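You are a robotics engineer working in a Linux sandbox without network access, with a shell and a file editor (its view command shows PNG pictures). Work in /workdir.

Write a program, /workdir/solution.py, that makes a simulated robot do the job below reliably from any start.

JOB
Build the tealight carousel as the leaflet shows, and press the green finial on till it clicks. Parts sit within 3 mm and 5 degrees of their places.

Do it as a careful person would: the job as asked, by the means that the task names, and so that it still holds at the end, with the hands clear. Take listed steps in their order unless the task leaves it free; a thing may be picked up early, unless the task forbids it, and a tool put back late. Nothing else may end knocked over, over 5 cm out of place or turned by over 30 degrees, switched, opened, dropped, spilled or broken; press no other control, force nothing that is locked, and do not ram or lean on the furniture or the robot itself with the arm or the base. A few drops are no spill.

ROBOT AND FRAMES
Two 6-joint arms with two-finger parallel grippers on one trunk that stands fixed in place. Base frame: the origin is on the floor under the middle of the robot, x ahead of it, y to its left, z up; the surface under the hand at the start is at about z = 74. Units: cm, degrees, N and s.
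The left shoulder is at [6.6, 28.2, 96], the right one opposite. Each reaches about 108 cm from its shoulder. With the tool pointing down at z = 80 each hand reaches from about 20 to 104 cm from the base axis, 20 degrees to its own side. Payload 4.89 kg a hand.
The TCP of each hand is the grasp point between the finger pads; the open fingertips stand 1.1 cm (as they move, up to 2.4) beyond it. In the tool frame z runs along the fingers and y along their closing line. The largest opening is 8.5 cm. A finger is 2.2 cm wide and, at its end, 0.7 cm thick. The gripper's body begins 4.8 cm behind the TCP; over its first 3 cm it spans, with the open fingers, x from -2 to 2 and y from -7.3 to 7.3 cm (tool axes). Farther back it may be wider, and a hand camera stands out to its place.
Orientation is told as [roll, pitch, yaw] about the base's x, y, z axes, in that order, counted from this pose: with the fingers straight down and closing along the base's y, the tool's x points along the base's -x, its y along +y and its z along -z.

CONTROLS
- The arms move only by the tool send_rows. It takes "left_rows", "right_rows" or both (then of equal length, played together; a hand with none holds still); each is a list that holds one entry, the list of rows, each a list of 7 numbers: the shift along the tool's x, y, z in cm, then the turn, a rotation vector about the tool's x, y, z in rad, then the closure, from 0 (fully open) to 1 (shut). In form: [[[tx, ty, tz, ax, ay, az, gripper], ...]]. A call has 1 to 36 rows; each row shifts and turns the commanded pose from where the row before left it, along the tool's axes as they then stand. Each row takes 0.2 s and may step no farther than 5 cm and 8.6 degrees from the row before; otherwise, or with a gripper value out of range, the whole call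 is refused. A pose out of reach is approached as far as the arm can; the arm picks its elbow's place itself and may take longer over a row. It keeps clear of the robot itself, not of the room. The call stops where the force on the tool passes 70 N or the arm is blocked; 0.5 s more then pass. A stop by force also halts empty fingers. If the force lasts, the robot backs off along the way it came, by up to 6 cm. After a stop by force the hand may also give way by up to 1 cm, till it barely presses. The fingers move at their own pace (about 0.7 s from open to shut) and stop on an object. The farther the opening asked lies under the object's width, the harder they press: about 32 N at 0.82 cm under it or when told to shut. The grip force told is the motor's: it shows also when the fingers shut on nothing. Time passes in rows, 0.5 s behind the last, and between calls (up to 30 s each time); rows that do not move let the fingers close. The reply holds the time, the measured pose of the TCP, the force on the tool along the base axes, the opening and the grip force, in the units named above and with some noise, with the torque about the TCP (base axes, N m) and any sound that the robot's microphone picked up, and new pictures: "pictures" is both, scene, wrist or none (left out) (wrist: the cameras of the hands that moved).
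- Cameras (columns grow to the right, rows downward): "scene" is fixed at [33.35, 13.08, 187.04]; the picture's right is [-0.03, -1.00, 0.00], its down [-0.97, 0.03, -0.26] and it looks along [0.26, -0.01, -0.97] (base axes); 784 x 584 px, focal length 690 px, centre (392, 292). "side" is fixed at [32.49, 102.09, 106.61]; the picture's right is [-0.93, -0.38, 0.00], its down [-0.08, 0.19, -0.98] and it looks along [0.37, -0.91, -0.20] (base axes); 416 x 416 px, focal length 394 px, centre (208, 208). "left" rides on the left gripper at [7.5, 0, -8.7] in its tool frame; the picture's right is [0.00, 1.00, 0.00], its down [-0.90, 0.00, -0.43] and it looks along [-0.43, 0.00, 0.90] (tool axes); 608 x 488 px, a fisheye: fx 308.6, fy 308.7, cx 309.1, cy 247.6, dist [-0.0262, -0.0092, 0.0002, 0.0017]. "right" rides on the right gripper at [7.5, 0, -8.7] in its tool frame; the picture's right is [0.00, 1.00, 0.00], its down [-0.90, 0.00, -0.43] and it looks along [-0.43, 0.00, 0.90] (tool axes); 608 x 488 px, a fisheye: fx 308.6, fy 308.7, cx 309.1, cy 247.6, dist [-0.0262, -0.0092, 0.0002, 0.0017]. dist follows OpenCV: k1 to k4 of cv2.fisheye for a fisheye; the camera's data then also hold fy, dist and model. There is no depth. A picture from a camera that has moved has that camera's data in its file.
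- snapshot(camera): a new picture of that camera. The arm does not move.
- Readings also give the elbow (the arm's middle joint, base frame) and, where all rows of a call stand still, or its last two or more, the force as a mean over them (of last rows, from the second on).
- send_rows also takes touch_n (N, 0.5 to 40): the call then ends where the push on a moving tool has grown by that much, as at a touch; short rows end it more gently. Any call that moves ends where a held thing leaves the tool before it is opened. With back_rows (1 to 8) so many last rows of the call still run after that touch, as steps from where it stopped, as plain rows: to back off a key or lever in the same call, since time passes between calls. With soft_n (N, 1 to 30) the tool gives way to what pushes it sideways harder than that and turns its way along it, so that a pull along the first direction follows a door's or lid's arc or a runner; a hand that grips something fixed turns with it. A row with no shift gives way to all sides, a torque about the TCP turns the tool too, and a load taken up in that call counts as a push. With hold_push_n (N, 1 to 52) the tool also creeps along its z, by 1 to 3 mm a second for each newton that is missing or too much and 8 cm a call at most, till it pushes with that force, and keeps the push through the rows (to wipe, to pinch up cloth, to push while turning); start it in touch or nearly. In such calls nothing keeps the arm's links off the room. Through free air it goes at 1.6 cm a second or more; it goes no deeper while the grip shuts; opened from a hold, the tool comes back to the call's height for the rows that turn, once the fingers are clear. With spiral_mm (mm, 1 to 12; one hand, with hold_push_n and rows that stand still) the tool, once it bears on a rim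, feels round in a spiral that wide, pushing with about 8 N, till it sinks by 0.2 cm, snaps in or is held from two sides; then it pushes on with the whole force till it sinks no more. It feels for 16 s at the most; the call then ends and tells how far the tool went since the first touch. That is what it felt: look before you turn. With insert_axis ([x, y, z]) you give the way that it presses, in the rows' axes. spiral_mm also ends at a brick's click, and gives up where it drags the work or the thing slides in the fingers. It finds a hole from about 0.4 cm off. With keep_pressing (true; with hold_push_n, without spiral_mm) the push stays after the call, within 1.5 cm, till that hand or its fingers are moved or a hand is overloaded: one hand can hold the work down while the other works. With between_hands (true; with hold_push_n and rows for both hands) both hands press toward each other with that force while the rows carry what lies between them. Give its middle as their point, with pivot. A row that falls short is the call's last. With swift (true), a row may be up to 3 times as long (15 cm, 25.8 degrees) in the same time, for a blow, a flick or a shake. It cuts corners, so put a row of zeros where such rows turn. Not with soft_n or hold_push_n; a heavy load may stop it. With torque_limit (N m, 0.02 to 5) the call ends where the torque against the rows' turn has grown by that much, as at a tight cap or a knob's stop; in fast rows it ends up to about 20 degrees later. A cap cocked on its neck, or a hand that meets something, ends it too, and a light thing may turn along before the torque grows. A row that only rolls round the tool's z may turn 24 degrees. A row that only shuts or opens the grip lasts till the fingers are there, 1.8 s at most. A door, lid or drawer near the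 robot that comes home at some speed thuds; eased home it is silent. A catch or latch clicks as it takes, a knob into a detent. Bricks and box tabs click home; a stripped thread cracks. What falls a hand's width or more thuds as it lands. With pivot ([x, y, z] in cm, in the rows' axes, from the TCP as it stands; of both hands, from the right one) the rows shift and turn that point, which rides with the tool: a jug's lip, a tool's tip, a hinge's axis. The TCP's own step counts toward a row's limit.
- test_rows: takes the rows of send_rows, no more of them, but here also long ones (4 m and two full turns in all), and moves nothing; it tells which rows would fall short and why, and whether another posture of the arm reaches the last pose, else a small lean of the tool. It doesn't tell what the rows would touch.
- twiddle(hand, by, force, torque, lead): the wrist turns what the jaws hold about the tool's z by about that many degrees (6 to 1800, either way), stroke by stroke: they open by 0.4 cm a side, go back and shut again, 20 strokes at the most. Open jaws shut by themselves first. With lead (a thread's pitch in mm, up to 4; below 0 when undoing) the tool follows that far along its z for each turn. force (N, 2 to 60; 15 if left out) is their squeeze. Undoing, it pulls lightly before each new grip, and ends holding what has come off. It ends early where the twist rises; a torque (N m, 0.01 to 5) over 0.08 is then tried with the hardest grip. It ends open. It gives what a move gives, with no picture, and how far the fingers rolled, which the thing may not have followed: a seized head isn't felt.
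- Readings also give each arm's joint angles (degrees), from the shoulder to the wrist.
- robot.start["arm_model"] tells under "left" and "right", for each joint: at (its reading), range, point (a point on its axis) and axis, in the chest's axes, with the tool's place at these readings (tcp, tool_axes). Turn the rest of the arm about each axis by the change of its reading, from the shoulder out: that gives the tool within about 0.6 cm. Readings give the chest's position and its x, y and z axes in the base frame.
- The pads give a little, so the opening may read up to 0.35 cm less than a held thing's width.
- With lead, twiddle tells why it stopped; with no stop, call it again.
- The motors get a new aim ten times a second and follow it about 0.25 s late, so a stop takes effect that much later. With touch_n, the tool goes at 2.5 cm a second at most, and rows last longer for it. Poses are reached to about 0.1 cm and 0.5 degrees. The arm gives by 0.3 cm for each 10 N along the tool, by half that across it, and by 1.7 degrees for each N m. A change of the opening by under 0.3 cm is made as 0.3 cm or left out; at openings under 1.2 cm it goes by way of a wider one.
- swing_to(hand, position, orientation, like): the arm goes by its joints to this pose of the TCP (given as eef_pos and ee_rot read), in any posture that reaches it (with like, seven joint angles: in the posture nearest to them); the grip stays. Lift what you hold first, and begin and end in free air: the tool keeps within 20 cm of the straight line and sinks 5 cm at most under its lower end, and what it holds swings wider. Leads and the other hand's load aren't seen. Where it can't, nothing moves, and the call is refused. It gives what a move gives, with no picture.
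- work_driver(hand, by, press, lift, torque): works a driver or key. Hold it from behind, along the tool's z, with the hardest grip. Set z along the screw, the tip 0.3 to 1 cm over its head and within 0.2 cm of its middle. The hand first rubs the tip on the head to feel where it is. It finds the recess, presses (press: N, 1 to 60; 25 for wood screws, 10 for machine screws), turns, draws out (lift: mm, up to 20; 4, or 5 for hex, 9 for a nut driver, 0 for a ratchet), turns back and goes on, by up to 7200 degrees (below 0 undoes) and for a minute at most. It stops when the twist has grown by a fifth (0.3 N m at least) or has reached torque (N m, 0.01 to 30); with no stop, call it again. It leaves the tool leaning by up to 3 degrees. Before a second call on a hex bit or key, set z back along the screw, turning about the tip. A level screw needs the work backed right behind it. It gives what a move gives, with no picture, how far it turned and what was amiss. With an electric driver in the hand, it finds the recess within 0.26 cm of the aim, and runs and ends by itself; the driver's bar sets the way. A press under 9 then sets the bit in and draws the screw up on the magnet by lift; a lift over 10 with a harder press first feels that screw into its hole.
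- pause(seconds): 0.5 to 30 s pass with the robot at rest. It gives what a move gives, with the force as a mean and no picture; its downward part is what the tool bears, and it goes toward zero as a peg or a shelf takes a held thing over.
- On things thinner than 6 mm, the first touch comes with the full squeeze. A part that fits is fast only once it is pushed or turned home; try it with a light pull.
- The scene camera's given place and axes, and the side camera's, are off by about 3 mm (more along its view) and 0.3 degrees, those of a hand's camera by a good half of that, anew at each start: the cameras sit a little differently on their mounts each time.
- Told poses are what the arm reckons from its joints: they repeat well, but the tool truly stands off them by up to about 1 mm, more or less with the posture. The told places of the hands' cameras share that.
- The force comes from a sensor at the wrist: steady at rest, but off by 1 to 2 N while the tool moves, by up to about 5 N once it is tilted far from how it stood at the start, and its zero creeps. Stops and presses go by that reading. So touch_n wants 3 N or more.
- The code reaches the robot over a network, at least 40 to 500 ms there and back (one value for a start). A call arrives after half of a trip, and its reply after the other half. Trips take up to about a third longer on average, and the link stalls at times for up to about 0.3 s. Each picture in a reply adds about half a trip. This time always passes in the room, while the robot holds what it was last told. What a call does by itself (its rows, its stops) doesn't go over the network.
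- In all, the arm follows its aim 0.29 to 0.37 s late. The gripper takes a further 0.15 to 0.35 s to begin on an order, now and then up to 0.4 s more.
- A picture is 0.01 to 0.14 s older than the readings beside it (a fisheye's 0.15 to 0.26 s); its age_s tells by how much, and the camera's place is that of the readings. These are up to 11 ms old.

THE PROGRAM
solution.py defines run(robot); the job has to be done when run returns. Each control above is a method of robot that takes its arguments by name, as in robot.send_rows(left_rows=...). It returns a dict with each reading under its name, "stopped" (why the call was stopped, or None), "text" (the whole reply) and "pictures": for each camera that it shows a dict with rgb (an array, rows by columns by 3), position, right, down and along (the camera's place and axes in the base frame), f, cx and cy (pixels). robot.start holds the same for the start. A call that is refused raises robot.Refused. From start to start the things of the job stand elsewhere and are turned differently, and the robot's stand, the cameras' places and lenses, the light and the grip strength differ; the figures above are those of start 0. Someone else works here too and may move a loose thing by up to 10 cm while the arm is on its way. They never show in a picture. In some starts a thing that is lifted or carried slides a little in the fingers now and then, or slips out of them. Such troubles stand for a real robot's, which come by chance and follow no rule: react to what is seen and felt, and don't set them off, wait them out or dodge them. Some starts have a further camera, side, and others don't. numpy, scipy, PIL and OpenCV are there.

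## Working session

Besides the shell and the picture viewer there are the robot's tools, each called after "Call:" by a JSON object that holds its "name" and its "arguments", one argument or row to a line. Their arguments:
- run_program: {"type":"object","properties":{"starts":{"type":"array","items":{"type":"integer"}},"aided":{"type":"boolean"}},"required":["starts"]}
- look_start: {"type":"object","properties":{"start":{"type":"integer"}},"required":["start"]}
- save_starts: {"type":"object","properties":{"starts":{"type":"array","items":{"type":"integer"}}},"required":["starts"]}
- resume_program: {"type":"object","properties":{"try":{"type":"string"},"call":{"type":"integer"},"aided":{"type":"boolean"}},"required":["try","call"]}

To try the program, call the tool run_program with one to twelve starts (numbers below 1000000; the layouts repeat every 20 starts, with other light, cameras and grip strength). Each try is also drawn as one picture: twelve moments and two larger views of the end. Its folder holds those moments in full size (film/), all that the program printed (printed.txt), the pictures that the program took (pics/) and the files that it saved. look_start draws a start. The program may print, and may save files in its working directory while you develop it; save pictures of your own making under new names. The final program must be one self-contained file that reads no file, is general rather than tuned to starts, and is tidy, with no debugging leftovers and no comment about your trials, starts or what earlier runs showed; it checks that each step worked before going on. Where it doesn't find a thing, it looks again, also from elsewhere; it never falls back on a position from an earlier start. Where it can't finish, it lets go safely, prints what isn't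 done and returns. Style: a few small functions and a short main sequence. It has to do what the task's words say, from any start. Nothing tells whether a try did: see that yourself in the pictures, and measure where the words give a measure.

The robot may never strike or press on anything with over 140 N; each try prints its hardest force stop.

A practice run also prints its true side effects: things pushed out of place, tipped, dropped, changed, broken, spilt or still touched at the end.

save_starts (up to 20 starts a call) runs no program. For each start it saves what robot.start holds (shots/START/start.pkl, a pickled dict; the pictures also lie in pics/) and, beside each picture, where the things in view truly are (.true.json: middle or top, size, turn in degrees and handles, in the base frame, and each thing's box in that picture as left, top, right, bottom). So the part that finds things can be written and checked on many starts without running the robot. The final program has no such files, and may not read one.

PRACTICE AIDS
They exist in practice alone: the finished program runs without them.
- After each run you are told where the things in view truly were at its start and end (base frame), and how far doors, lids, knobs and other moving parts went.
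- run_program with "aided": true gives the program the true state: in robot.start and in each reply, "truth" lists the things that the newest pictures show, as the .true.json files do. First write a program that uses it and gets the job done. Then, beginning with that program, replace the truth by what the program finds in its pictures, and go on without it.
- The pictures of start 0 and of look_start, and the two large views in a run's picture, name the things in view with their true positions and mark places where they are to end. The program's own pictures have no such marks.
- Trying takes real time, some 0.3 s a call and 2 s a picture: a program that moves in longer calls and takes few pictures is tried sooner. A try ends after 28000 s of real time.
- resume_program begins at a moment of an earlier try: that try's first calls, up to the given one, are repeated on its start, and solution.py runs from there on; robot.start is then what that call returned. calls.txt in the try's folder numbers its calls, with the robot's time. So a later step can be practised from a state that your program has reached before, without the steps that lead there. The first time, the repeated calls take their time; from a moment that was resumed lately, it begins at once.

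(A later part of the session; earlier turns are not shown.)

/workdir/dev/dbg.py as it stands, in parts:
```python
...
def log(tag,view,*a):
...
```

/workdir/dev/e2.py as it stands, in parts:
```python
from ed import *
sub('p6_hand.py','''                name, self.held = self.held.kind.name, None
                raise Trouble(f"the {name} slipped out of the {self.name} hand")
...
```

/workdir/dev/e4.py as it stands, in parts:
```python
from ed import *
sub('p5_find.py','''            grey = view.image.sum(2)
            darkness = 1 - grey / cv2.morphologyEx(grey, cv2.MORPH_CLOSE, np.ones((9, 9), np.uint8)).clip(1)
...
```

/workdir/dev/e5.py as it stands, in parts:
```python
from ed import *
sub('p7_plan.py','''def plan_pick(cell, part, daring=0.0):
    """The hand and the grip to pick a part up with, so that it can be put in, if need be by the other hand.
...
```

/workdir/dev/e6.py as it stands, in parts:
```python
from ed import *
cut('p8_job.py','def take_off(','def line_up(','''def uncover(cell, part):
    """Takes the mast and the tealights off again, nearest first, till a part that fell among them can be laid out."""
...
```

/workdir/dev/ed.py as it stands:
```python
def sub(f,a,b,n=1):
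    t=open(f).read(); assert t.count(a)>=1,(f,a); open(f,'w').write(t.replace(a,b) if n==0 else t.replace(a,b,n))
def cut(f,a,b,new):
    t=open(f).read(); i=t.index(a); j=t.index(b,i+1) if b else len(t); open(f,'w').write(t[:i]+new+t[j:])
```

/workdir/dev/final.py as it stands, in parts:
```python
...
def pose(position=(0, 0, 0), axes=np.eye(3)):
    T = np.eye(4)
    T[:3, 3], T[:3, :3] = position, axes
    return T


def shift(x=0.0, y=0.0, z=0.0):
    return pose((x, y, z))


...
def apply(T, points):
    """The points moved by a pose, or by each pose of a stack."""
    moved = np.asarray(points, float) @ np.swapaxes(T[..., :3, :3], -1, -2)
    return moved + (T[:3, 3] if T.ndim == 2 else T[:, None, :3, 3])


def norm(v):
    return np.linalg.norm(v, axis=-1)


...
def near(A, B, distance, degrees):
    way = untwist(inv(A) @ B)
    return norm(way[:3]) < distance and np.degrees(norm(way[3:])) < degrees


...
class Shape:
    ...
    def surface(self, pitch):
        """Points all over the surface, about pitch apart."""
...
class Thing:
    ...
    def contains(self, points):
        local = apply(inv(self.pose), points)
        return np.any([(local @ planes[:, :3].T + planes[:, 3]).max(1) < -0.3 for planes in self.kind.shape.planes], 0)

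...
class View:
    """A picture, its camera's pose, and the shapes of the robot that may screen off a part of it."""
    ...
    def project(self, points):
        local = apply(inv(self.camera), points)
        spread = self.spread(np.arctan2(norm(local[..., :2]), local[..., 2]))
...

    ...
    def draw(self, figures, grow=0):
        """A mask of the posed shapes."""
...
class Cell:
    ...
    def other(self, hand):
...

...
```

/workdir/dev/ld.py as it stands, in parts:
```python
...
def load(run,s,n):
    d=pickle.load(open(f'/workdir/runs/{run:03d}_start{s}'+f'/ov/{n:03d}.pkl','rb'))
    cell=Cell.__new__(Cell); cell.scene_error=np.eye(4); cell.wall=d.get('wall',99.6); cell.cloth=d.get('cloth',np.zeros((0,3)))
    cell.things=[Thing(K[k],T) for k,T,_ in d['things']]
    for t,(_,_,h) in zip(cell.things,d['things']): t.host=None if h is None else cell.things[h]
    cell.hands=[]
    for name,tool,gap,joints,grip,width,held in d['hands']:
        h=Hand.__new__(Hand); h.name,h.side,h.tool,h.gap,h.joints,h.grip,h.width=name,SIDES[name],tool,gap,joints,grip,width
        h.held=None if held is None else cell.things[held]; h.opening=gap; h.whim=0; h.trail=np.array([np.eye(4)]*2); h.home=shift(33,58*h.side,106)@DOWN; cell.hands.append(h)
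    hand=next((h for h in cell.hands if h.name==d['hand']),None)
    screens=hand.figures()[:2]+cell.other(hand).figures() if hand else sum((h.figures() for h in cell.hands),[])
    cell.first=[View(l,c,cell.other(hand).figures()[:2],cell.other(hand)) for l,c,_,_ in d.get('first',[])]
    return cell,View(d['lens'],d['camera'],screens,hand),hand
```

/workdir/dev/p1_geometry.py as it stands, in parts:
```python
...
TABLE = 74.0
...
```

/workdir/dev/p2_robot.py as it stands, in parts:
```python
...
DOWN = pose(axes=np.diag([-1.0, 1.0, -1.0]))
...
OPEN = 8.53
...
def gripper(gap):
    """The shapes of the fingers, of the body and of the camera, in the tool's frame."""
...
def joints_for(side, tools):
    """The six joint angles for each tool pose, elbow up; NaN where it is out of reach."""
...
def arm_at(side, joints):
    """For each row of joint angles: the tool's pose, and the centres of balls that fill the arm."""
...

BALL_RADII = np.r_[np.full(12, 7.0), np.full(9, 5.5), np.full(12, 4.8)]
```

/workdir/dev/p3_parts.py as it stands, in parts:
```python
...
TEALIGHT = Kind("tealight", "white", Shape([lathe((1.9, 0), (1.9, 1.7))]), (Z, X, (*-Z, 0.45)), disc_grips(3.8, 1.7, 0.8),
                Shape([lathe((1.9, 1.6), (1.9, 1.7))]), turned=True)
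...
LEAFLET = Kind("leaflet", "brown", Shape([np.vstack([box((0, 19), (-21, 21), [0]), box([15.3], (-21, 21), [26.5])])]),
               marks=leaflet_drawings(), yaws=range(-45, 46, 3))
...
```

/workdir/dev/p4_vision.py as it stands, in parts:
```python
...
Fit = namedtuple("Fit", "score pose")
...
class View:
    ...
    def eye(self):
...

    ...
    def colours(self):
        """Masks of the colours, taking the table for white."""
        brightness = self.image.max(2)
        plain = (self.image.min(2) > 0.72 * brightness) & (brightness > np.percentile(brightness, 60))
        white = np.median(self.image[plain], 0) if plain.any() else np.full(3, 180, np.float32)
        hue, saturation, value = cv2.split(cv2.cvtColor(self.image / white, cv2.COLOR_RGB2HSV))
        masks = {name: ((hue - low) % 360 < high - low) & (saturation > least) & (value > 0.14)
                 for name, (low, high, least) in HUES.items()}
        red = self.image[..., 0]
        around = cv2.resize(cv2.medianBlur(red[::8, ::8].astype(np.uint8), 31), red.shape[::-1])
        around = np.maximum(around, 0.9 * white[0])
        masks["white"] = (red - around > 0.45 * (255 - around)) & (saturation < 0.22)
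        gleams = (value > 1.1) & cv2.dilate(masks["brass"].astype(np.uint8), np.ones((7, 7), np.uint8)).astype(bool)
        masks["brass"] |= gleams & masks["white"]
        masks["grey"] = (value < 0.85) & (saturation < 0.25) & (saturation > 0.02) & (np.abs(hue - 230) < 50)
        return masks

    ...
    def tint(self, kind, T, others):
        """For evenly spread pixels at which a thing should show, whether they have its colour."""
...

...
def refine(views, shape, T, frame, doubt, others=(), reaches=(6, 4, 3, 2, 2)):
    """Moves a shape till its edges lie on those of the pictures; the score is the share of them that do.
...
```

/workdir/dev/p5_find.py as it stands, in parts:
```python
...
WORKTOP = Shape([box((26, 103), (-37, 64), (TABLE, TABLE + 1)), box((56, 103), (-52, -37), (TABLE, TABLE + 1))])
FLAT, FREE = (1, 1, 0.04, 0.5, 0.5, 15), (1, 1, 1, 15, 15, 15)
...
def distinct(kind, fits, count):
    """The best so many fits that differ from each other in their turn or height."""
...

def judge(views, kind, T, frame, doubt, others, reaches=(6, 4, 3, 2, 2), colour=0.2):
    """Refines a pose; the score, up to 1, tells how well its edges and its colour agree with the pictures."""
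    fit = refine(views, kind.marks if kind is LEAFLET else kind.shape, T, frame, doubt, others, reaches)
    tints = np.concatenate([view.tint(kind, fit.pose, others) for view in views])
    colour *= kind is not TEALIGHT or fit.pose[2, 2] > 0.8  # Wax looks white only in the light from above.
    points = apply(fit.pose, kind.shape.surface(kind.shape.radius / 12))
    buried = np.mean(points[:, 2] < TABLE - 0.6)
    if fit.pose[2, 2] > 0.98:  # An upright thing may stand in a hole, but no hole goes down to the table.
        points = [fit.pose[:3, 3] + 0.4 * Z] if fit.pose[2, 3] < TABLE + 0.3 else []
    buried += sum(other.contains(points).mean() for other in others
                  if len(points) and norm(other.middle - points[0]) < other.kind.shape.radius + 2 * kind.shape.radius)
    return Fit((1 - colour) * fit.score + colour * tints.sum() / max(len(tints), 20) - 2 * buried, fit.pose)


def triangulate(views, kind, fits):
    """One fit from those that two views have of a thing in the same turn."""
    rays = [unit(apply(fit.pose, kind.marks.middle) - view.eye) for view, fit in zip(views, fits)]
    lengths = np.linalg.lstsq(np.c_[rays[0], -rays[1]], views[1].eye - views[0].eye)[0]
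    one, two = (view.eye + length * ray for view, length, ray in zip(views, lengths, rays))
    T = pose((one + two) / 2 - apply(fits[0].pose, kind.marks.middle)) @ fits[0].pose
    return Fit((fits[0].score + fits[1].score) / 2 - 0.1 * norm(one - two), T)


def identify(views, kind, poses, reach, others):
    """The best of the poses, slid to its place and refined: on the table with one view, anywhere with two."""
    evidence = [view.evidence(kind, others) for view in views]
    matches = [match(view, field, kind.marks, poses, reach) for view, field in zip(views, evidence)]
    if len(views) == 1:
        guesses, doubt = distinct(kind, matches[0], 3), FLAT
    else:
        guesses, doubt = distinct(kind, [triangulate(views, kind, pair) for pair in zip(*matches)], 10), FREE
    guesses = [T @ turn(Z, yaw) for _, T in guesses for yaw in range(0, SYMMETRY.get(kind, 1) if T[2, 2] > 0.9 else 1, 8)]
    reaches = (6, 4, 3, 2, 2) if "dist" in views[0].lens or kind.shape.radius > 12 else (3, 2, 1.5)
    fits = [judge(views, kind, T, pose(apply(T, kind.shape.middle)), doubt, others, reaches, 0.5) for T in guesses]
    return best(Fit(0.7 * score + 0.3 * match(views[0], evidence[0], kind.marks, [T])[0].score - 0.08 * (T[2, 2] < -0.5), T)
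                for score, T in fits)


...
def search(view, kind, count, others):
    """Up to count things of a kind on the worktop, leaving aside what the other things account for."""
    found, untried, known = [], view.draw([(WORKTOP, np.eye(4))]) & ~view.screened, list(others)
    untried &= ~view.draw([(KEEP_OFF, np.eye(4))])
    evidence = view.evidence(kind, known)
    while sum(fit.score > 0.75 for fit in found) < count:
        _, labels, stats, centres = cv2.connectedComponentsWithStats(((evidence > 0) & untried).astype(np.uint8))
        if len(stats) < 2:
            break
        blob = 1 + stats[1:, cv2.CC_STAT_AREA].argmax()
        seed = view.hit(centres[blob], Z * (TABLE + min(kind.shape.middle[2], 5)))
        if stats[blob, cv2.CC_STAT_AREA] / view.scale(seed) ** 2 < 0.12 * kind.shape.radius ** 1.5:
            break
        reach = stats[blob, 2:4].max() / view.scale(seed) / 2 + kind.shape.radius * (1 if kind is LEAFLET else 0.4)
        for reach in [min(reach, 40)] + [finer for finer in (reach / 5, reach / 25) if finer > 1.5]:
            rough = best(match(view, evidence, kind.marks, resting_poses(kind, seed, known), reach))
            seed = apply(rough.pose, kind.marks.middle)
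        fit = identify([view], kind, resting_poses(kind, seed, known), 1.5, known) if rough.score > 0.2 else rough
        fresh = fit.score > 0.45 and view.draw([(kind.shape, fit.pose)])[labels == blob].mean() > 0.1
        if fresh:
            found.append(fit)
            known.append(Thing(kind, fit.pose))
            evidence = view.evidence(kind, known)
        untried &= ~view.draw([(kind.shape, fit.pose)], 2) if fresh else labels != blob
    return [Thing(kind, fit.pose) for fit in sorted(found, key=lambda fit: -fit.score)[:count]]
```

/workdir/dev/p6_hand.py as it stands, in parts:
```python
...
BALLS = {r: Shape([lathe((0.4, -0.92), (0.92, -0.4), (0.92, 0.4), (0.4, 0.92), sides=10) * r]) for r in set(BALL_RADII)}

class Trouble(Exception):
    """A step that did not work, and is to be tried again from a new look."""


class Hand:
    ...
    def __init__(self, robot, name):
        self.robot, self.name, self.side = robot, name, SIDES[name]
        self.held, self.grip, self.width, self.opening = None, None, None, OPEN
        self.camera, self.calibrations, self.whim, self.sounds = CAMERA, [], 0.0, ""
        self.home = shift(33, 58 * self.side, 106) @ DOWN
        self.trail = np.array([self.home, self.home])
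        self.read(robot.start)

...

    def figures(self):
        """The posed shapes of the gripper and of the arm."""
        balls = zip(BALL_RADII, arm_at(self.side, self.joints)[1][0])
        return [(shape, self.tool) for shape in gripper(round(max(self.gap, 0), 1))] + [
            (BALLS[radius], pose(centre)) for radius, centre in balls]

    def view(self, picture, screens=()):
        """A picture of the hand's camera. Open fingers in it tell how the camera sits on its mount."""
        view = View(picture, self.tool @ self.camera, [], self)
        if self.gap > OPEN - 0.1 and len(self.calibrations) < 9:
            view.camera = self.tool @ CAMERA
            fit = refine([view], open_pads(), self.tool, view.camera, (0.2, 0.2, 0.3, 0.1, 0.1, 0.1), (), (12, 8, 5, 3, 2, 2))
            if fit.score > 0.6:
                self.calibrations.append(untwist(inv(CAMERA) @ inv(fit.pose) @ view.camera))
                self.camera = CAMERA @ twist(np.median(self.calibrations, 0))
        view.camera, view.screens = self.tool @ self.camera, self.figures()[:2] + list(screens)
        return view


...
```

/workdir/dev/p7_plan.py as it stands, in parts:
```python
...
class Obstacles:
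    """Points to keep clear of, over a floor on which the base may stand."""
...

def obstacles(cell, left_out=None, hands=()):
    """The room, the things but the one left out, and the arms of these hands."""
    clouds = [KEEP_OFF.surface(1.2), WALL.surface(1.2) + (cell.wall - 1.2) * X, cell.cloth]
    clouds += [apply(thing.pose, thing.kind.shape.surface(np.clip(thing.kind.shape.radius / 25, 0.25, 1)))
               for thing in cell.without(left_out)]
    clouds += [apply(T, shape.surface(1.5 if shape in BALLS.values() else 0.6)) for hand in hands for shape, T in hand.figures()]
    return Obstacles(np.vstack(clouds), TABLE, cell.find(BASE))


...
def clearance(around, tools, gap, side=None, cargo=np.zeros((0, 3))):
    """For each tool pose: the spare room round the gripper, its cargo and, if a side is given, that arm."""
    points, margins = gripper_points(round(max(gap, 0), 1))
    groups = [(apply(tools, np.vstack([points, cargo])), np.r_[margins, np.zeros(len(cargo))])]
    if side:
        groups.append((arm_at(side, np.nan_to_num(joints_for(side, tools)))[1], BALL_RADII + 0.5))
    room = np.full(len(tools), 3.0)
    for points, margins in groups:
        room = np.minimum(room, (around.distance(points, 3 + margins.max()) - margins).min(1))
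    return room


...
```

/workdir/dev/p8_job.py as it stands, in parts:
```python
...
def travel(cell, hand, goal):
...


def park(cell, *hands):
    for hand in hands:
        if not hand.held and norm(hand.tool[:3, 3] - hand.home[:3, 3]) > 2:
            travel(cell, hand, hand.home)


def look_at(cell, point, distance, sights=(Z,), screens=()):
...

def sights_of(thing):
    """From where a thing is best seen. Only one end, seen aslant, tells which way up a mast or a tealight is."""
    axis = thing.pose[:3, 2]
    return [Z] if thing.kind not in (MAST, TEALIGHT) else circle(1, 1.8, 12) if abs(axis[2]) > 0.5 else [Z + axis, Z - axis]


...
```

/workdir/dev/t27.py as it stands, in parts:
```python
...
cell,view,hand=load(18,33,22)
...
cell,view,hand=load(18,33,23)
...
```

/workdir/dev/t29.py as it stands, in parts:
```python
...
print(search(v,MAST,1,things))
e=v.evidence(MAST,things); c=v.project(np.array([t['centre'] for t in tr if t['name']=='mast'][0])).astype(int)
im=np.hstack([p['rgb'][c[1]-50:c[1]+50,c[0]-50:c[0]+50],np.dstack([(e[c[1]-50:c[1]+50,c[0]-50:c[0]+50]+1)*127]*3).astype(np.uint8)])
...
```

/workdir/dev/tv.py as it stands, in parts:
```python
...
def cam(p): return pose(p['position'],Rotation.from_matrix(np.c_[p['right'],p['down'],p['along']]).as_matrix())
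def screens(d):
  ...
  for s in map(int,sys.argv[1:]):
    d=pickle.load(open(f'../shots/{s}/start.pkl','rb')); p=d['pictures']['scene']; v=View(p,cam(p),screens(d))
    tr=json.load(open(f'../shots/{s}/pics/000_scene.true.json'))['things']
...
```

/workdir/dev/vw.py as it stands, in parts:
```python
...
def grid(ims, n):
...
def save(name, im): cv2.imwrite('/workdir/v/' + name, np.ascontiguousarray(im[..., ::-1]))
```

View /workdir/v/m.png

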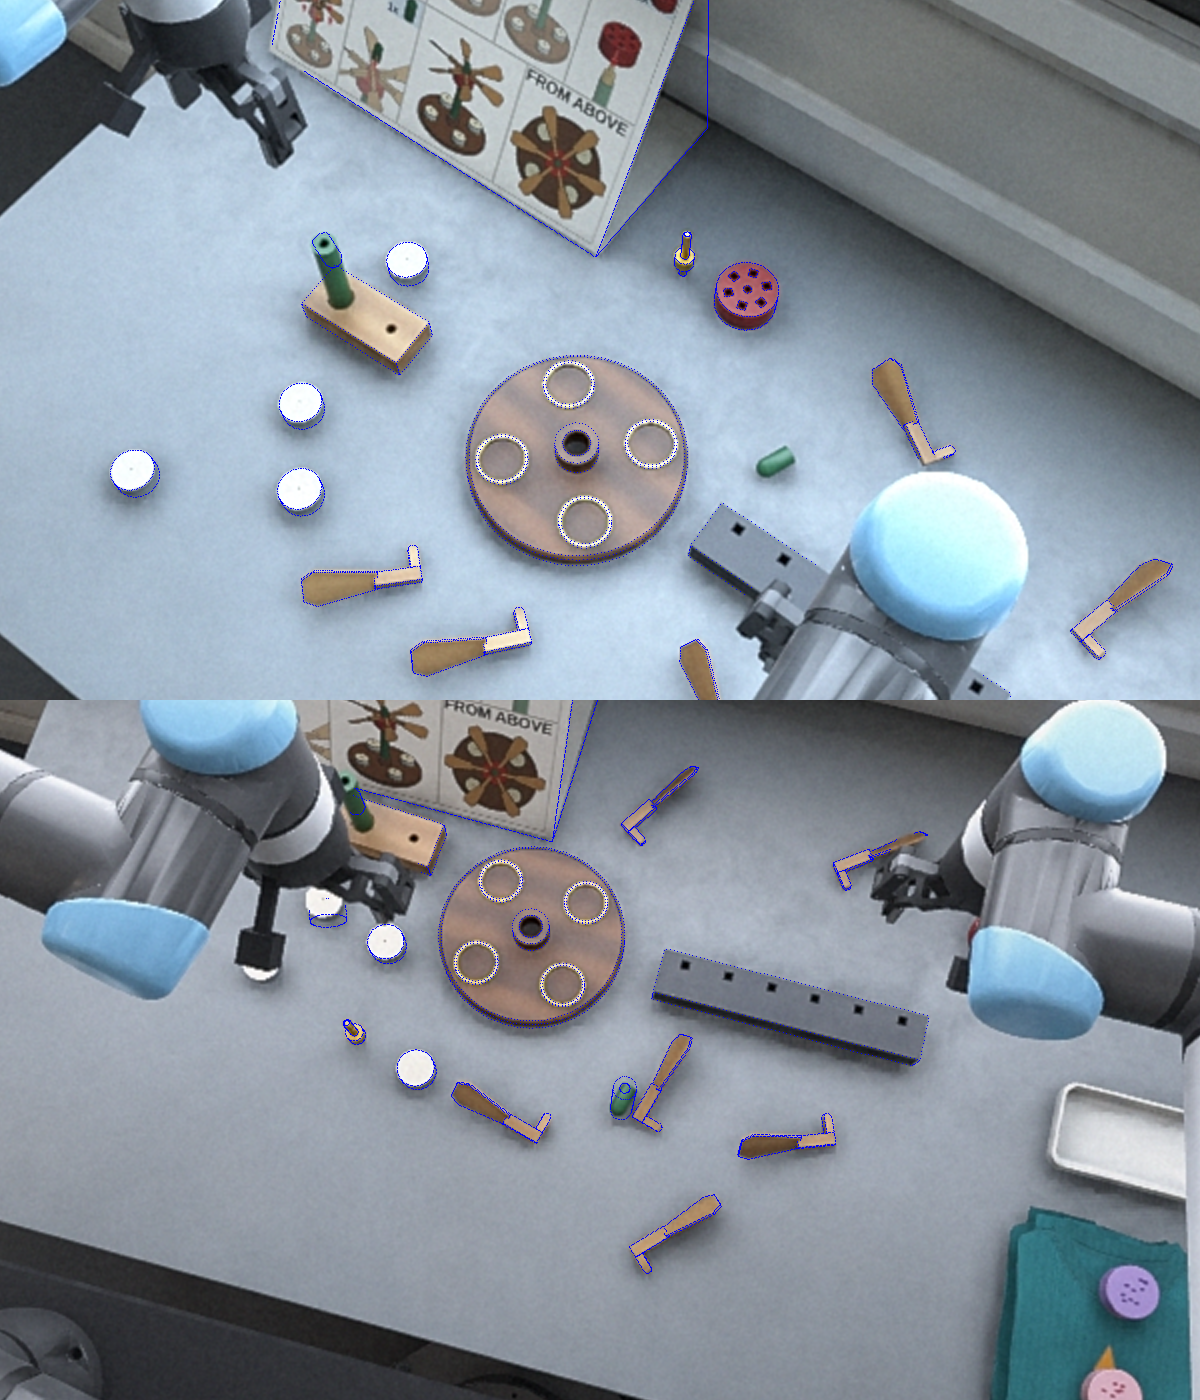

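```bash
cd /workdir/dev; cat ed.py; cat > e7.py <<'E'
from ed import *
cut('p5_find.py','def judge(','def triangulate(','''def buried(kind, T, others):
    """The share of a thing that would be in the table or in other things."""
    points = apply(T, kind.shape.surface(kind.shape.radius / 12))
    share = np.mean(points[:, 2] < TABLE - 0.6)
    if T[2, 2] > 0.98:  # An upright thing may stand in a hole, but no hole goes down to the table.
        points = [T[:3, 3] + 0.4 * Z] if T[2, 3] < TABLE + 0.3 else []
    return share + sum(other.contains(points).mean() for other in others
                       if len(points) and norm(other.middle - points[0]) < other.kind.shape.radius + 2 * kind.shape.radius)


def judge(views, kind, T, frame, doubt, others, reaches=(6, 4, 3, 2, 2), colour=0.2):
    """Refines a pose; the score, up to 1, tells how well its edges and its colour agree with the pictures."""
    score, T = refine(views, kind.marks if kind is LEAFLET else kind.shape, T, frame, doubt, others, reaches)
    tints = np.concatenate([view.tint(kind, T, others) for view in views])
    colour *= kind is not TEALIGHT or T[2, 2] > 0.8  # Wax looks white only in the light from above.
    return Fit((1 - colour) * score + colour * tints.sum() / max(len(tints), 20) - 2 * buried(kind, T, others), T)


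''')
sub('p5_find.py',"guesses, doubt = distinct(kind, matches[0], 3), FLAT","guesses, doubt = distinct(kind, [Fit(score - buried(kind, T, others), T) for score, T in matches[0]], 3), FLAT")
sub('p4_vision.py','''        masks["white"] = (red - around > 0.45 * (255 - around)) & (saturation < 0.22)''','''        masks["white"] = (red - around > 0.45 * (255 - around)) & ((saturation < 0.22) | (self.image.min(2) > 228))''')
sub('p2_robot.py','np.r_[np.full(12, 7.0), np.full(9, 5.5), np.full(12, 4.8)]','np.repeat((7.0, 8.0, 5.5, 4.8), (8, 4, 9, 12))')
E
python e7.py; grep -n "def judge" -B12 -A10 p5_find.py | grep -n "^.*def "; python t27.py >/dev/null; time OMP_NUM_THREADS=1 python t28.py 200 219
```

```text
def sub(f,a,b,n=1):
    t=open(f).read(); assert t.count(a)>=1,(f,a); open(f,'w').write(t.replace(a,b) if n==0 else t.replace(a,b,n))
def cut(f,a,b,new):
    t=open(f).read(); i=t.index(a); j=t.index(b,i+1) if b else len(t); open(f,'w').write(t[:i]+new+t[j:])
3:36-def buried(kind, T, others):
13:46:def judge(views, kind, T, frame, doubt, others, reaches=(6, 4, 3, 2, 2), colour=0.2):
21:54-def triangulate(views, kind, fits):
214 [173. 183. 195.]  hold@67,-14:2
215 [172. 186. 198.]  mast@69,40:2
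219 [163. 169. 178.]  fini@48,-5:99
20 [153. 163. 175.] [210. 229. 243.] 0.8248848 0.9234234
real	1m10.247s
user	2m16.064s
sys	0m0.442s
```

View /workdir/v/m.png

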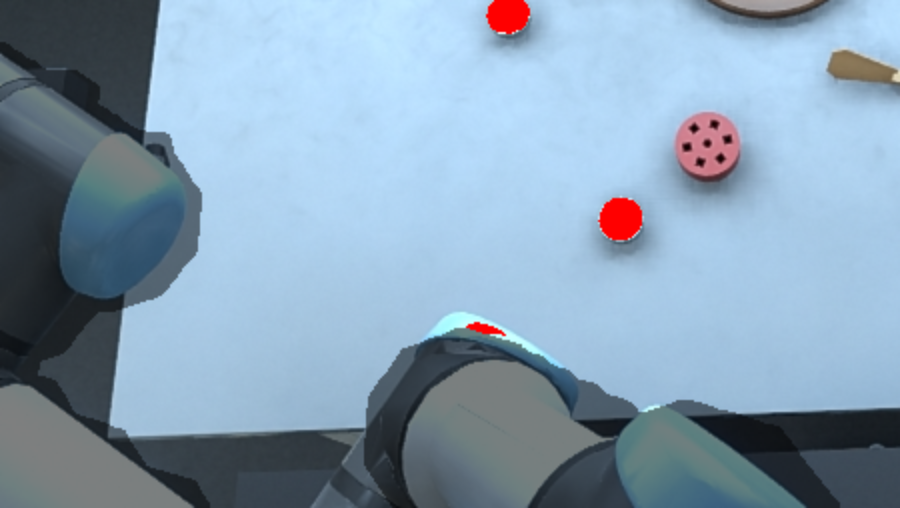

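Call:
{"name": "save_starts", "arguments": {
  "starts": [220,221,222,223,224,225,226,227,228,229,230,231,232,233,234,235,236,237,238,239]
}}

```text
shots/220: start.pkl, pics/000_scene.true.json, pics/000_right.true.json, pics/000_left.true.json, pics/000_side.true.json
shots/221: start.pkl, pics/000_scene.true.json, pics/000_right.true.json, pics/000_left.true.json, pics/000_side.true.json
shots/222: start.pkl, pics/000_scene.true.json, pics/000_right.true.json, pics/000_left.true.json, pics/000_side.true.json
shots/223: start.pkl, pics/000_scene.true.json, pics/000_right.true.json, pics/000_left.true.json, pics/000_side.true.json
shots/224: start.pkl, pics/000_scene.true.json, pics/000_right.true.json, pics/000_left.true.json, pics/000_side.true.json
shots/225: start.pkl, pics/000_scene.true.json, pics/000_right.true.json, pics/000_left.true.json, pics/000_side.true.json
shots/226: start.pkl, pics/000_scene.true.json, pics/000_right.true.json, pics/000_left.true.json, pics/000_side.true.json
shots/227: start.pkl, pics/000_scene.true.json, pics/000_right.true.json, pics/000_left.true.json, pics/000_side.true.json
shots/228: start.pkl, pics/000_scene.true.json, pics/000_right.true.json, pics/000_left.true.json, pics/000_side.true.json
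shots/229: start.pkl, pics/000_scene.true.json, pics/000_right.true.json, pics/000_left.true.json, pics/000_side.true.json
shots/230: start.pkl, pics/000_scene.true.json, pics/000_right.true.json, pics/000_left.true.json, pics/000_side.true.json
shots/231: start.pkl, pics/000_scene.true.json, pics/000_right.true.json, pics/000_left.true.json, pics/000_side.true.json
shots/232: start.pkl, pics/000_scene.true.json, pics/000_right.true.json, pics/000_left.true.json, pics/000_side.true.json
shots/233: start.pkl, pics/000_scene.true.json, pics/000_right.true.json, pics/000_left.true.json, pics/000_side.true.json
shots/234: start.pkl, pics/000_scene.true.json, pics/000_right.true.json, pics/000_left.true.json, pics/000_side.true.json
shots/235: start.pkl, pics/000_scene.true.json, pics/000_right.true.json, pics/000_left.true.json, pics/000_side.true.json
shots/236: start.pkl, pics/000_scene.true.json, pics/000_right.true.json, pics/000_left.true.json, pics/000_side.true.json
shots/237: start.pkl, pics/000_scene.true.json, pics/000_right.true.json, pics/000_left.true.json, pics/000_side.true.json
shots/238: start.pkl, pics/000_scene.true.json, pics/000_right.true.json, pics/000_left.true.json, pics/000_side.true.json
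shots/239: start.pkl, pics/000_scene.true.json, pics/000_right.true.json, pics/000_left.true.json, pics/000_side.true.json
```

Call:
{"name": "save_starts", "arguments": {
  "starts": [240,241,242,243,244,245,246,247,248,249,250,251,252,253,254,255,256,257,258,259]
}}

```text
shots/240: start.pkl, pics/000_scene.true.json, pics/000_right.true.json, pics/000_left.true.json, pics/000_side.true.json
shots/241: start.pkl, pics/000_scene.true.json, pics/000_right.true.json, pics/000_left.true.json, pics/000_side.true.json
shots/242: start.pkl, pics/000_scene.true.json, pics/000_right.true.json, pics/000_left.true.json, pics/000_side.true.json
shots/243: start.pkl, pics/000_scene.true.json, pics/000_right.true.json, pics/000_left.true.json, pics/000_side.true.json
shots/244: start.pkl, pics/000_scene.true.json, pics/000_right.true.json, pics/000_left.true.json, pics/000_side.true.json
shots/245: start.pkl, pics/000_scene.true.json, pics/000_right.true.json, pics/000_left.true.json, pics/000_side.true.json
shots/246: start.pkl, pics/000_scene.true.json, pics/000_right.true.json, pics/000_left.true.json, pics/000_side.true.json
shots/247: start.pkl, pics/000_scene.true.json, pics/000_right.true.json, pics/000_left.true.json, pics/000_side.true.json
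shots/248: start.pkl, pics/000_scene.true.json, pics/000_right.true.json, pics/000_left.true.json, pics/000_side.true.json
shots/249: start.pkl, pics/000_scene.true.json, pics/000_right.true.json, pics/000_left.true.json, pics/000_side.true.json
shots/250: start.pkl, pics/000_scene.true.json, pics/000_right.true.json, pics/000_left.true.json, pics/000_side.true.json
shots/251: start.pkl, pics/000_scene.true.json, pics/000_right.true.json, pics/000_left.true.json, pics/000_side.true.json
shots/252: start.pkl, pics/000_scene.true.json, pics/000_right.true.json, pics/000_left.true.json, pics/000_side.true.json
shots/253: start.pkl, pics/000_scene.true.json, pics/000_right.true.json, pics/000_left.true.json, pics/000_side.true.json
shots/254: start.pkl, pics/000_scene.true.json, pics/000_right.true.json, pics/000_left.true.json, pics/000_side.true.json
shots/255: start.pkl, pics/000_scene.true.json, pics/000_right.true.json, pics/000_left.true.json, pics/000_side.true.json
shots/256: start.pkl, pics/000_scene.true.json, pics/000_right.true.json, pics/000_left.true.json, pics/000_side.true.json
shots/257: start.pkl, pics/000_scene.true.json, pics/000_right.true.json, pics/000_left.true.json, pics/000_side.true.json
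shots/258: start.pkl, pics/000_scene.true.json, pics/000_right.true.json, pics/000_left.true.json, pics/000_side.true.json
shots/259: start.pkl, pics/000_scene.true.json, pics/000_right.true.json, pics/000_left.true.json, pics/000_side.true.json
```

Call:
{"name": "save_starts", "arguments": {
  "starts": [260,261,262,263,264,265,266,267,268,269,270,271,272,273,274,275,276,277,278,279]
}}

```text
shots/260: start.pkl, pics/000_scene.true.json, pics/000_right.true.json, pics/000_left.true.json, pics/000_side.true.json
shots/261: start.pkl, pics/000_scene.true.json, pics/000_right.true.json, pics/000_left.true.json, pics/000_side.true.json
shots/262: start.pkl, pics/000_scene.true.json, pics/000_right.true.json, pics/000_left.true.json, pics/000_side.true.json
shots/263: start.pkl, pics/000_scene.true.json, pics/000_right.true.json, pics/000_left.true.json, pics/000_side.true.json
shots/264: start.pkl, pics/000_scene.true.json, pics/000_right.true.json, pics/000_left.true.json, pics/000_side.true.json
shots/265: start.pkl, pics/000_scene.true.json, pics/000_right.true.json, pics/000_left.true.json, pics/000_side.true.json
shots/266: start.pkl, pics/000_scene.true.json, pics/000_right.true.json, pics/000_left.true.json, pics/000_side.true.json
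shots/267: start.pkl, pics/000_scene.true.json, pics/000_right.true.json, pics/000_left.true.json, pics/000_side.true.json
shots/268: start.pkl, pics/000_scene.true.json, pics/000_right.true.json, pics/000_left.true.json, pics/000_side.true.json
shots/269: start.pkl, pics/000_scene.true.json, pics/000_right.true.json, pics/000_left.true.json, pics/000_side.true.json
shots/270: start.pkl, pics/000_scene.true.json, pics/000_right.true.json, pics/000_left.true.json, pics/000_side.true.json
shots/271: start.pkl, pics/000_scene.true.json, pics/000_right.true.json, pics/000_left.true.json, pics/000_side.true.json
shots/272: start.pkl, pics/000_scene.true.json, pics/000_right.true.json, pics/000_left.true.json, pics/000_side.true.json
shots/273: start.pkl, pics/000_scene.true.json, pics/000_right.true.json, pics/000_left.true.json, pics/000_side.true.json
shots/274: start.pkl, pics/000_scene.true.json, pics/000_right.true.json, pics/000_left.true.json, pics/000_side.true.json
shots/275: start.pkl, pics/000_scene.true.json, pics/000_right.true.json, pics/000_left.true.json, pics/000_side.true.json
shots/276: start.pkl, pics/000_scene.true.json, pics/000_right.true.json, pics/000_left.true.json, pics/000_side.true.json
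shots/277: start.pkl, pics/000_scene.true.json, pics/000_right.true.json, pics/000_left.true.json, pics/000_side.true.json
shots/278: start.pkl, pics/000_scene.true.json, pics/000_right.true.json, pics/000_left.true.json, pics/000_side.true.json
shots/279: start.pkl, pics/000_scene.true.json, pics/000_right.true.json, pics/000_left.true.json, pics/000_side.true.json
```

Call:
{"name": "save_starts", "arguments": {
  "starts": [280,281,282,283,284,285,286,287,288,289,290,291,292,293,294,295,296,297,298,299]
}}

```text
shots/280: start.pkl, pics/000_scene.true.json, pics/000_right.true.json, pics/000_left.true.json, pics/000_side.true.json
shots/281: start.pkl, pics/000_scene.true.json, pics/000_right.true.json, pics/000_left.true.json, pics/000_side.true.json
shots/282: start.pkl, pics/000_scene.true.json, pics/000_right.true.json, pics/000_left.true.json, pics/000_side.true.json
shots/283: start.pkl, pics/000_scene.true.json, pics/000_right.true.json, pics/000_left.true.json, pics/000_side.true.json
shots/284: start.pkl, pics/000_scene.true.json, pics/000_right.true.json, pics/000_left.true.json, pics/000_side.true.json
shots/285: start.pkl, pics/000_scene.true.json, pics/000_right.true.json, pics/000_left.true.json, pics/000_side.true.json
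shots/286: start.pkl, pics/000_scene.true.json, pics/000_right.true.json, pics/000_left.true.json, pics/000_side.true.json
shots/287: start.pkl, pics/000_scene.true.json, pics/000_right.true.json, pics/000_left.true.json, pics/000_side.true.json
shots/288: start.pkl, pics/000_scene.true.json, pics/000_right.true.json, pics/000_left.true.json, pics/000_side.true.json
shots/289: start.pkl, pics/000_scene.true.json, pics/000_right.true.json, pics/000_left.true.json, pics/000_side.true.json
shots/290: start.pkl, pics/000_scene.true.json, pics/000_right.true.json, pics/000_left.true.json, pics/000_side.true.json
shots/291: start.pkl, pics/000_scene.true.json, pics/000_right.true.json, pics/000_left.true.json, pics/000_side.true.json
shots/292: start.pkl, pics/000_scene.true.json, pics/000_right.true.json, pics/000_left.true.json, pics/000_side.true.json
shots/293: start.pkl, pics/000_scene.true.json, pics/000_right.true.json, pics/000_left.true.json, pics/000_side.true.json
shots/294: start.pkl, pics/000_scene.true.json, pics/000_right.true.json, pics/000_left.true.json, pics/000_side.true.json
shots/295: start.pkl, pics/000_scene.true.json, pics/000_right.true.json, pics/000_left.true.json, pics/000_side.true.json
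shots/296: start.pkl, pics/000_scene.true.json, pics/000_right.true.json, pics/000_left.true.json, pics/000_side.true.json
shots/297: start.pkl, pics/000_scene.true.json, pics/000_right.true.json, pics/000_left.true.json, pics/000_side.true.json
shots/298: start.pkl, pics/000_scene.true.json, pics/000_right.true.json, pics/000_left.true.json, pics/000_side.true.json
shots/299: start.pkl, pics/000_scene.true.json, pics/000_right.true.json, pics/000_left.true.json, pics/000_side.true.json
```

```bash
cd /workdir/dev; cat > e7.py <<'E'
from ed import *
sub('p2_robot.py','np.repeat((7.0, 8.0, 5.5, 4.8), (8, 4, 9, 12))','np.repeat((7.0, 5.5, 4.8), (12, 9, 12))')
sub('p5_find.py','''    found, untried, known = [], view.draw([(WORKTOP, np.eye(4))]) & ~view.screened, list(others)
    untried &= ~view.draw([(KEEP_OFF, np.eye(4))])
''','''    found, known = [], list(others)
    untried = view.draw([(WORKTOP, np.eye(4))]) & ~view.draw([(KEEP_OFF, np.eye(4))]) & ~view.draw(view.screens, 12)
''')
# the parked arm as an obstacle
cut('p6_hand.py','    def figures(self):','    def view(self','''    def figures(self):
        return arm_figures(self.side, self.tool, self.joints, self.gap)

''')
sub('p6_hand.py','''class Trouble(Exception):''','''def home(side):
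    return shift(33, 58 * side, 106) @ DOWN


def arm_figures(side, tool, joints, gap):
    """The posed shapes of a gripper and of its arm."""
    balls = zip(BALL_RADII, arm_at(side, joints)[1][0])
    return [(shape, tool) for shape in gripper(round(max(gap, 0), 1))] + [(BALLS[radius], pose(at)) for radius, at in balls]


class Trouble(Exception):''')
sub('p6_hand.py','''        self.home = shift(33, 58 * self.side, 106) @ DOWN
        self.trail = np.array([self.home, self.home])
''','''        self.trail = np.array([home(self.side)] * 2)
''')
sub('p8_job.py','''norm(hand.tool[:3, 3] - hand.home[:3, 3]) > 2:
            travel(cell, hand, hand.home)''','''not near(hand.tool, home(hand.side), 2, 20):
            travel(cell, hand, home(hand.side))''')
sub('p7_plan.py','''def obstacles(cell, left_out=None, hands=()):''','''def arm_points(figures):
    return [apply(T, shape.surface(1.5 if shape in BALLS.values() else 0.6)) for shape, T in figures]


@functools.cache
def parked_arm(side):
    return Obstacles(np.vstack(arm_points(arm_figures(side, home(side), joints_for(side, home(side)), OPEN))))


def obstacles(cell, left_out=None, hands=()):''')
sub('p7_plan.py','''    clouds += [apply(T, shape.surface(1.5 if shape in BALLS.values() else 0.6)) for hand in hands for shape, T in hand.figures()]
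''','''    clouds += [points for hand in hands for points in arm_points(hand.figures())]
''')
sub('p7_plan.py','''    groups = [(apply(tools, np.vstack([points, cargo])), np.r_[margins, np.zeros(len(cargo))])]
    if side:
        groups.append((arm_at(side, np.nan_to_num(joints_for(side, tools)))[1], BALL_RADII + 0.5))
    room = np.full(len(tools), 3.0)
    for points, margins in groups:
''','''    groups = [(around, apply(tools, np.vstack([points, cargo])), np.r_[margins, np.zeros(len(cargo))])]
    if side:
        balls = arm_at(side, np.nan_to_num(joints_for(side, tools)))[1]
        groups += [(around, balls, BALL_RADII + 0.5), (parked_arm(-side), balls, BALL_RADII + 4)]
    room = np.full(len(tools), 3.0)
    for around, points, margins in groups:
''')
cut('p8_job.py','def sights_of(','def sights_of(thing):','') if 0 else 0
sub('p8_job.py','''def sights_of(thing):''','''def try_look(cell, *aim):
    """A list with the view that look_at gives, or an empty one if no hand gets there."""
    try:
        return [look_at(cell, *aim)]
    except Trouble as trouble:
        print(f"No view: {trouble}.")
        log("noview", None, trouble)
        return []


def sights_of(thing):''')
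E
python e7.py; sed -i "s/h.home=shift(33,58\*h.side,106)@DOWN; //" ld.py; grep -n "\.home" *.py | grep -v "^final\|^good"; (OMP_NUM_THREADS=1 python t28.py 220 299)
```

```text
e7.py:24:sub('p6_hand.py','''        self.home = shift(33, 58 * self.side, 106) @ DOWN
e7.py:25:        self.trail = np.array([self.home, self.home])
e7.py:28:sub('p8_job.py','''norm(hand.tool[:3, 3] - hand.home[:3, 3]) > 2:
e7.py:29:            travel(cell, hand, hand.home)''','''not near(hand.tool, home(hand.side), 2, 20):
t12.py:3:print(hand.name,hand.tool.round(2),hand.joints,joints_for(hand.side,hand.home))
t12.py:5:print('ends',clearance(tree,np.array([hand.tool,hand.home]),8.5,hand.side))
t12.py:7:print([ (len(t)) for t in routes(cell,hand,hand.home)])
t17.py:8:    for h in cell.hands: h.tool=h.home; h.joints=joints_for(h.side,h.home)[0]
t9.py:4:    if norm(o.tool[:3,3]-o.home[:3,3])>2: goal=o.home
tp.py:17:    for h in cell.hands: h.tool=h.home; h.joints=joints_for(h.side,h.home)[0]
222 [168. 179. 190.]  mast@66,23:38 fini@35,-0:99
226 [165. 190. 208.]  mast@69,37:2 teal@50,36:2
237 [177. 179. 183.]  fini@46,-4:99
244 [183. 195. 206.]  mast@74,38:2 teal@74,45:2
247 [167. 174. 182.]  mast@76,28:2
259 [214. 224. 240.]  mast@70,29:99
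265 [165. 179. 194.]  mast@66,29:42 fini@76,-12:47
268 [181. 188. 198.]  fini@49,12:2
269 [186. 203. 214.]  spin@74,24:99
275 [169. 177. 188.]  fini@48,-15:99
296 [157. 169. 181.]  vane@88,-11:9
299 [177. 191. 208.]  mast@70,29:99
80 [138. 145. 151.] [214. 236. 253.] 0.7932692 0.9836956
```

```bash
cd /workdir/dev; cat > t30.py <<'E'
from tv import *
ims=[]
for a in sys.argv[1:]:
    s,x,y,z=map(float,a.split(',')); s=int(s)
    d=pickle.load(open(f'../shots/{s}/start.pkl','rb')); p=d['pictures']['scene']; v=View(p,cam(p),screens(d))
    c=v.project(np.array([x,y,z])); im=cv2.imread(f'../v/s{s}.png')[...,::-1]
    im=cv2.resize(cv2.getRectSubPix(np.ascontiguousarray(im),(200,200),(float(2*c[0]),float(2*c[1]))),None,fx=1.7,fy=1.7); cv2.putText(im,str(s),(3,14),0,.5,(255,0,0),1); ims.append(im)
vw.save('m.png',vw.grid(ims,4))
E
python t30.py 222,66,23,80 237,46,-4,75 259,70,29,80 265,66,29,80 269,74,24,77 275,48,-15,75 296,88,-11,75 299,70,29,80
```

```text
(no output)
```

View /workdir/v/m.png

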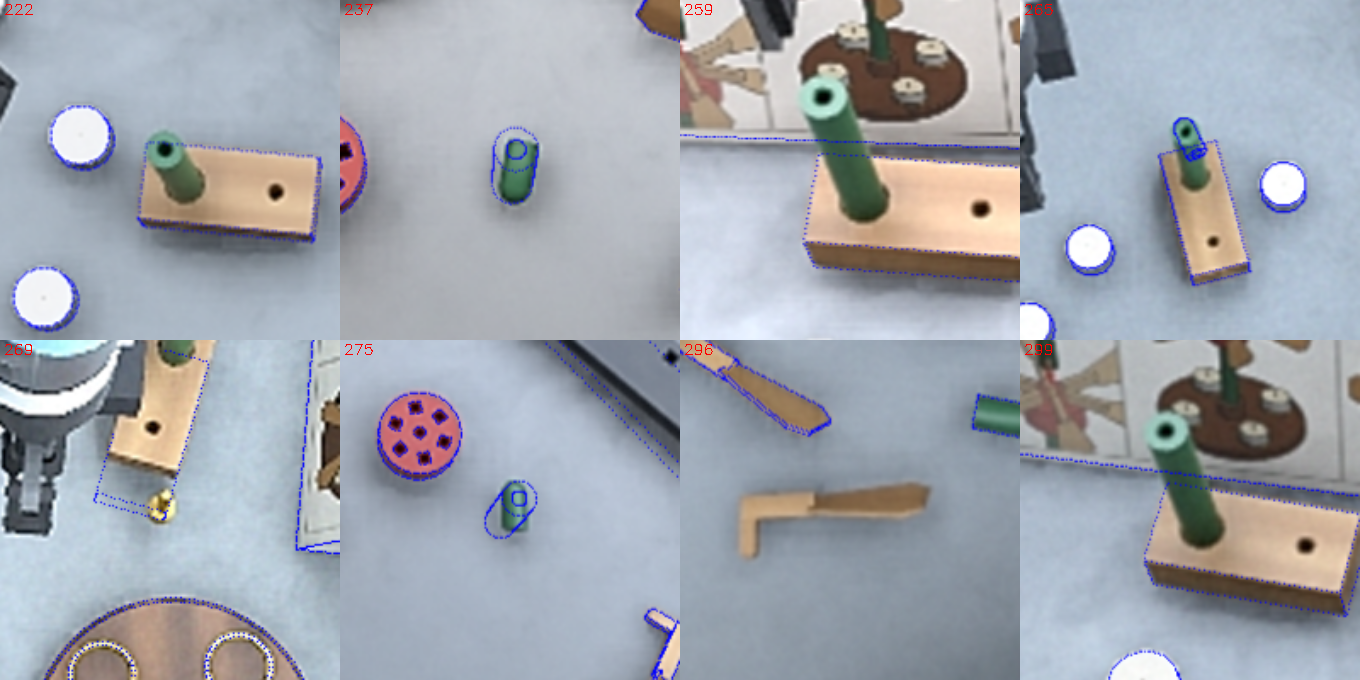

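```bash
cd /workdir/dev; sed -i "s/t\['name'\]=='mast'/t['name']=='green mast'/; s/^vw.save('m.png'/vw.save(f'm{s}.png'/" t29.py; for s in 222 259 265 299; do echo == $s; python t29.py $s | cut -c1-170 | sed -n '1p;3,$p'; done; cd ../v; python -c "
import cv2,numpy as np
a=[cv2.imread(f'm{s}.png') for s in (222,259,265,299)]
cv2.imwrite('m.png',np.vstack([np.hstack(a[:2]),np.hstack(a[2:])]))"
```

```text
== 222
[{'name': 'green mast', 'centre': [66.0, 22.8, 80.3], 'size': [2.2, 2.2, 11.5], 'yaw': 108.0, 'tilt': 0, 'foot_top_z': [74.6, 86.1], 'box': [311, 219, 329, 240]}]
  judge [66.27 22.97 74.6 ] 0.6266381619616732 [66.47 23.12 74.6 ] [0. 0. 1.]
  judge [72.7  25.81 75.1 ] -0.052424391077812715 [72.75 26.48 75.13] [-0.95 -0.31 -0.01]
  judge [61.37 23.81 75.1 ] -0.18669843333756758 [61.68 22.87 75.09] [0.95 0.3  0.  ]
identify 0.5714231942863335 [66.47 23.12 74.6 ] [0. 0. 1.]
  judge [35.81 -0.63 74.  ] 0.5684842217417192 [35.63 -0.41 74.  ] [0.01 0.   1.  ]
  judge [35.88 -0.63 74.6 ] 0.5624468827739355 [35.69 -0.41 74.6 ] [ 0.01 -0.    1.  ]
  judge [28.81  0.52 75.1 ] 0.23090538810178857 [29.34  0.4  75.1 ] [ 0.99 -0.17 -0.  ]
identify 0.5819870595053973 [35.63 -0.41 74.  ] [0.01 0.   1.  ]
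[<p3_parts.Thing object at 0x7fec82c497c0>]
== 259
[{'name': 'green mast', 'centre': [70.0, 29.2, 80.3], 'size': [2.2, 2.2, 11.5], 'yaw': 86.0, 'tilt': 0, 'foot_top_z': [74.6, 86.1], 'box': [215, 115, 242, 159]}, {'name':
  judge [67.25 27.81 74.  ] 0.3793937865199219 [67.59 27.8  74.  ] [-0.01 -0.    1.  ]
  judge [66.91 27.67 74.6 ] 0.40061382833761183 [67.28 27.65 74.6 ] [-0. -0.  1.]
  judge [75.25 30.93 75.1 ] -0.08531482107683652 [75.42 31.29 75.1 ] [-0.94 -0.34  0.  ]
identify 0.34319433638005997 [67.28 27.65 74.6 ] [-0. -0.  1.]
  judge [45.44 -4.75 74.  ] 0.40383111512143766 [45.81 -4.56 74.  ] [-0.01 -0.    1.  ]
  judge [45.23 -4.71 74.6 ] 0.4311983869722929 [45.63 -4.54 74.6 ] [-0.01 -0.    1.  ]
  judge [40.95 -2.61 75.1 ] 0.16587039871266576 [41.33 -2.29 75.1 ] [ 0.91 -0.41 -0.  ]
identify 0.3737098773694051 [45.63 -4.54 74.6 ] [-0.01 -0.    1.  ]
[]
== 265
[{'name': 'green mast', 'centre': [65.8, 29.2, 80.3], 'size': [2.2, 2.2, 11.5], 'yaw': 92.0, 'tilt': 0, 'foot_top_z': [74.6, 86.1], 'box': [351, 162, 362, 184]}, {'name':
  judge [66.08 29.16 74.6 ] 0.7263736670616114 [66.32 28.94 74.6 ] [-0.01 -0.    1.  ]
  judge [68.14 36.5  75.1 ] 0.026513064587924906 [68.   37.14 75.1 ] [-0.46 -0.89 -0.  ]
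  judge [62.39 26.54 75.1 ] -0.002848801604548812 [62.45 26.32 75.11] [ 0.46  0.89 -0.  ]
identify 0.6197370401801656 [66.32 28.94 74.6 ] [-0.01 -0.    1.  ]
  judge [ 75.78 -11.9   74.  ] 0.6794054793404007 [ 75.87 -11.52  74.  ] [-0.01 -0.04  1.  ]
  judge [ 75.73 -11.93  74.6 ] 0.7062151653930351 [ 75.86 -11.51  74.6 ] [-0.01 -0.05  1.  ]
  judge [72.29 -8.38 75.1 ] 0.19912270231558843 [71.19 -8.38 75.1 ] [ 0.86 -0.51 -0.  ]
identify 0.6676835453863306 [ 75.86 -11.51  74.6 ] [-0.01 -0.05  1.  ]
[<p3_parts.Thing object at 0x7f4c0e8497c0>]
== 299
[{'name': 'green mast', 'centre': [70.0, 29.2, 80.3], 'size': [2.2, 2.2, 11.5], 'yaw': 86.0, 'tilt': 0, 'foot_top_z': [74.6, 86.1], 'box': [235, 121, 259, 162]}]
  judge [45.75 -5.16 74.  ] 0.387424778235093 [45.63 -5.45 74.  ] [0.   0.02 1.  ]
  judge [45.54 -5.15 74.6 ] 0.38339547413793096 [45.4  -5.46 74.6 ] [0.   0.02 1.  ]
  judge [53.13 -5.21 75.1 ] 0.1233720249939946 [53.46 -5.22 75.1 ] [-1.   -0.02 -0.  ]
identify 0.34144707213291986 [45.63 -5.45 74.  ] [0.   0.02 1.  ]
[]
```

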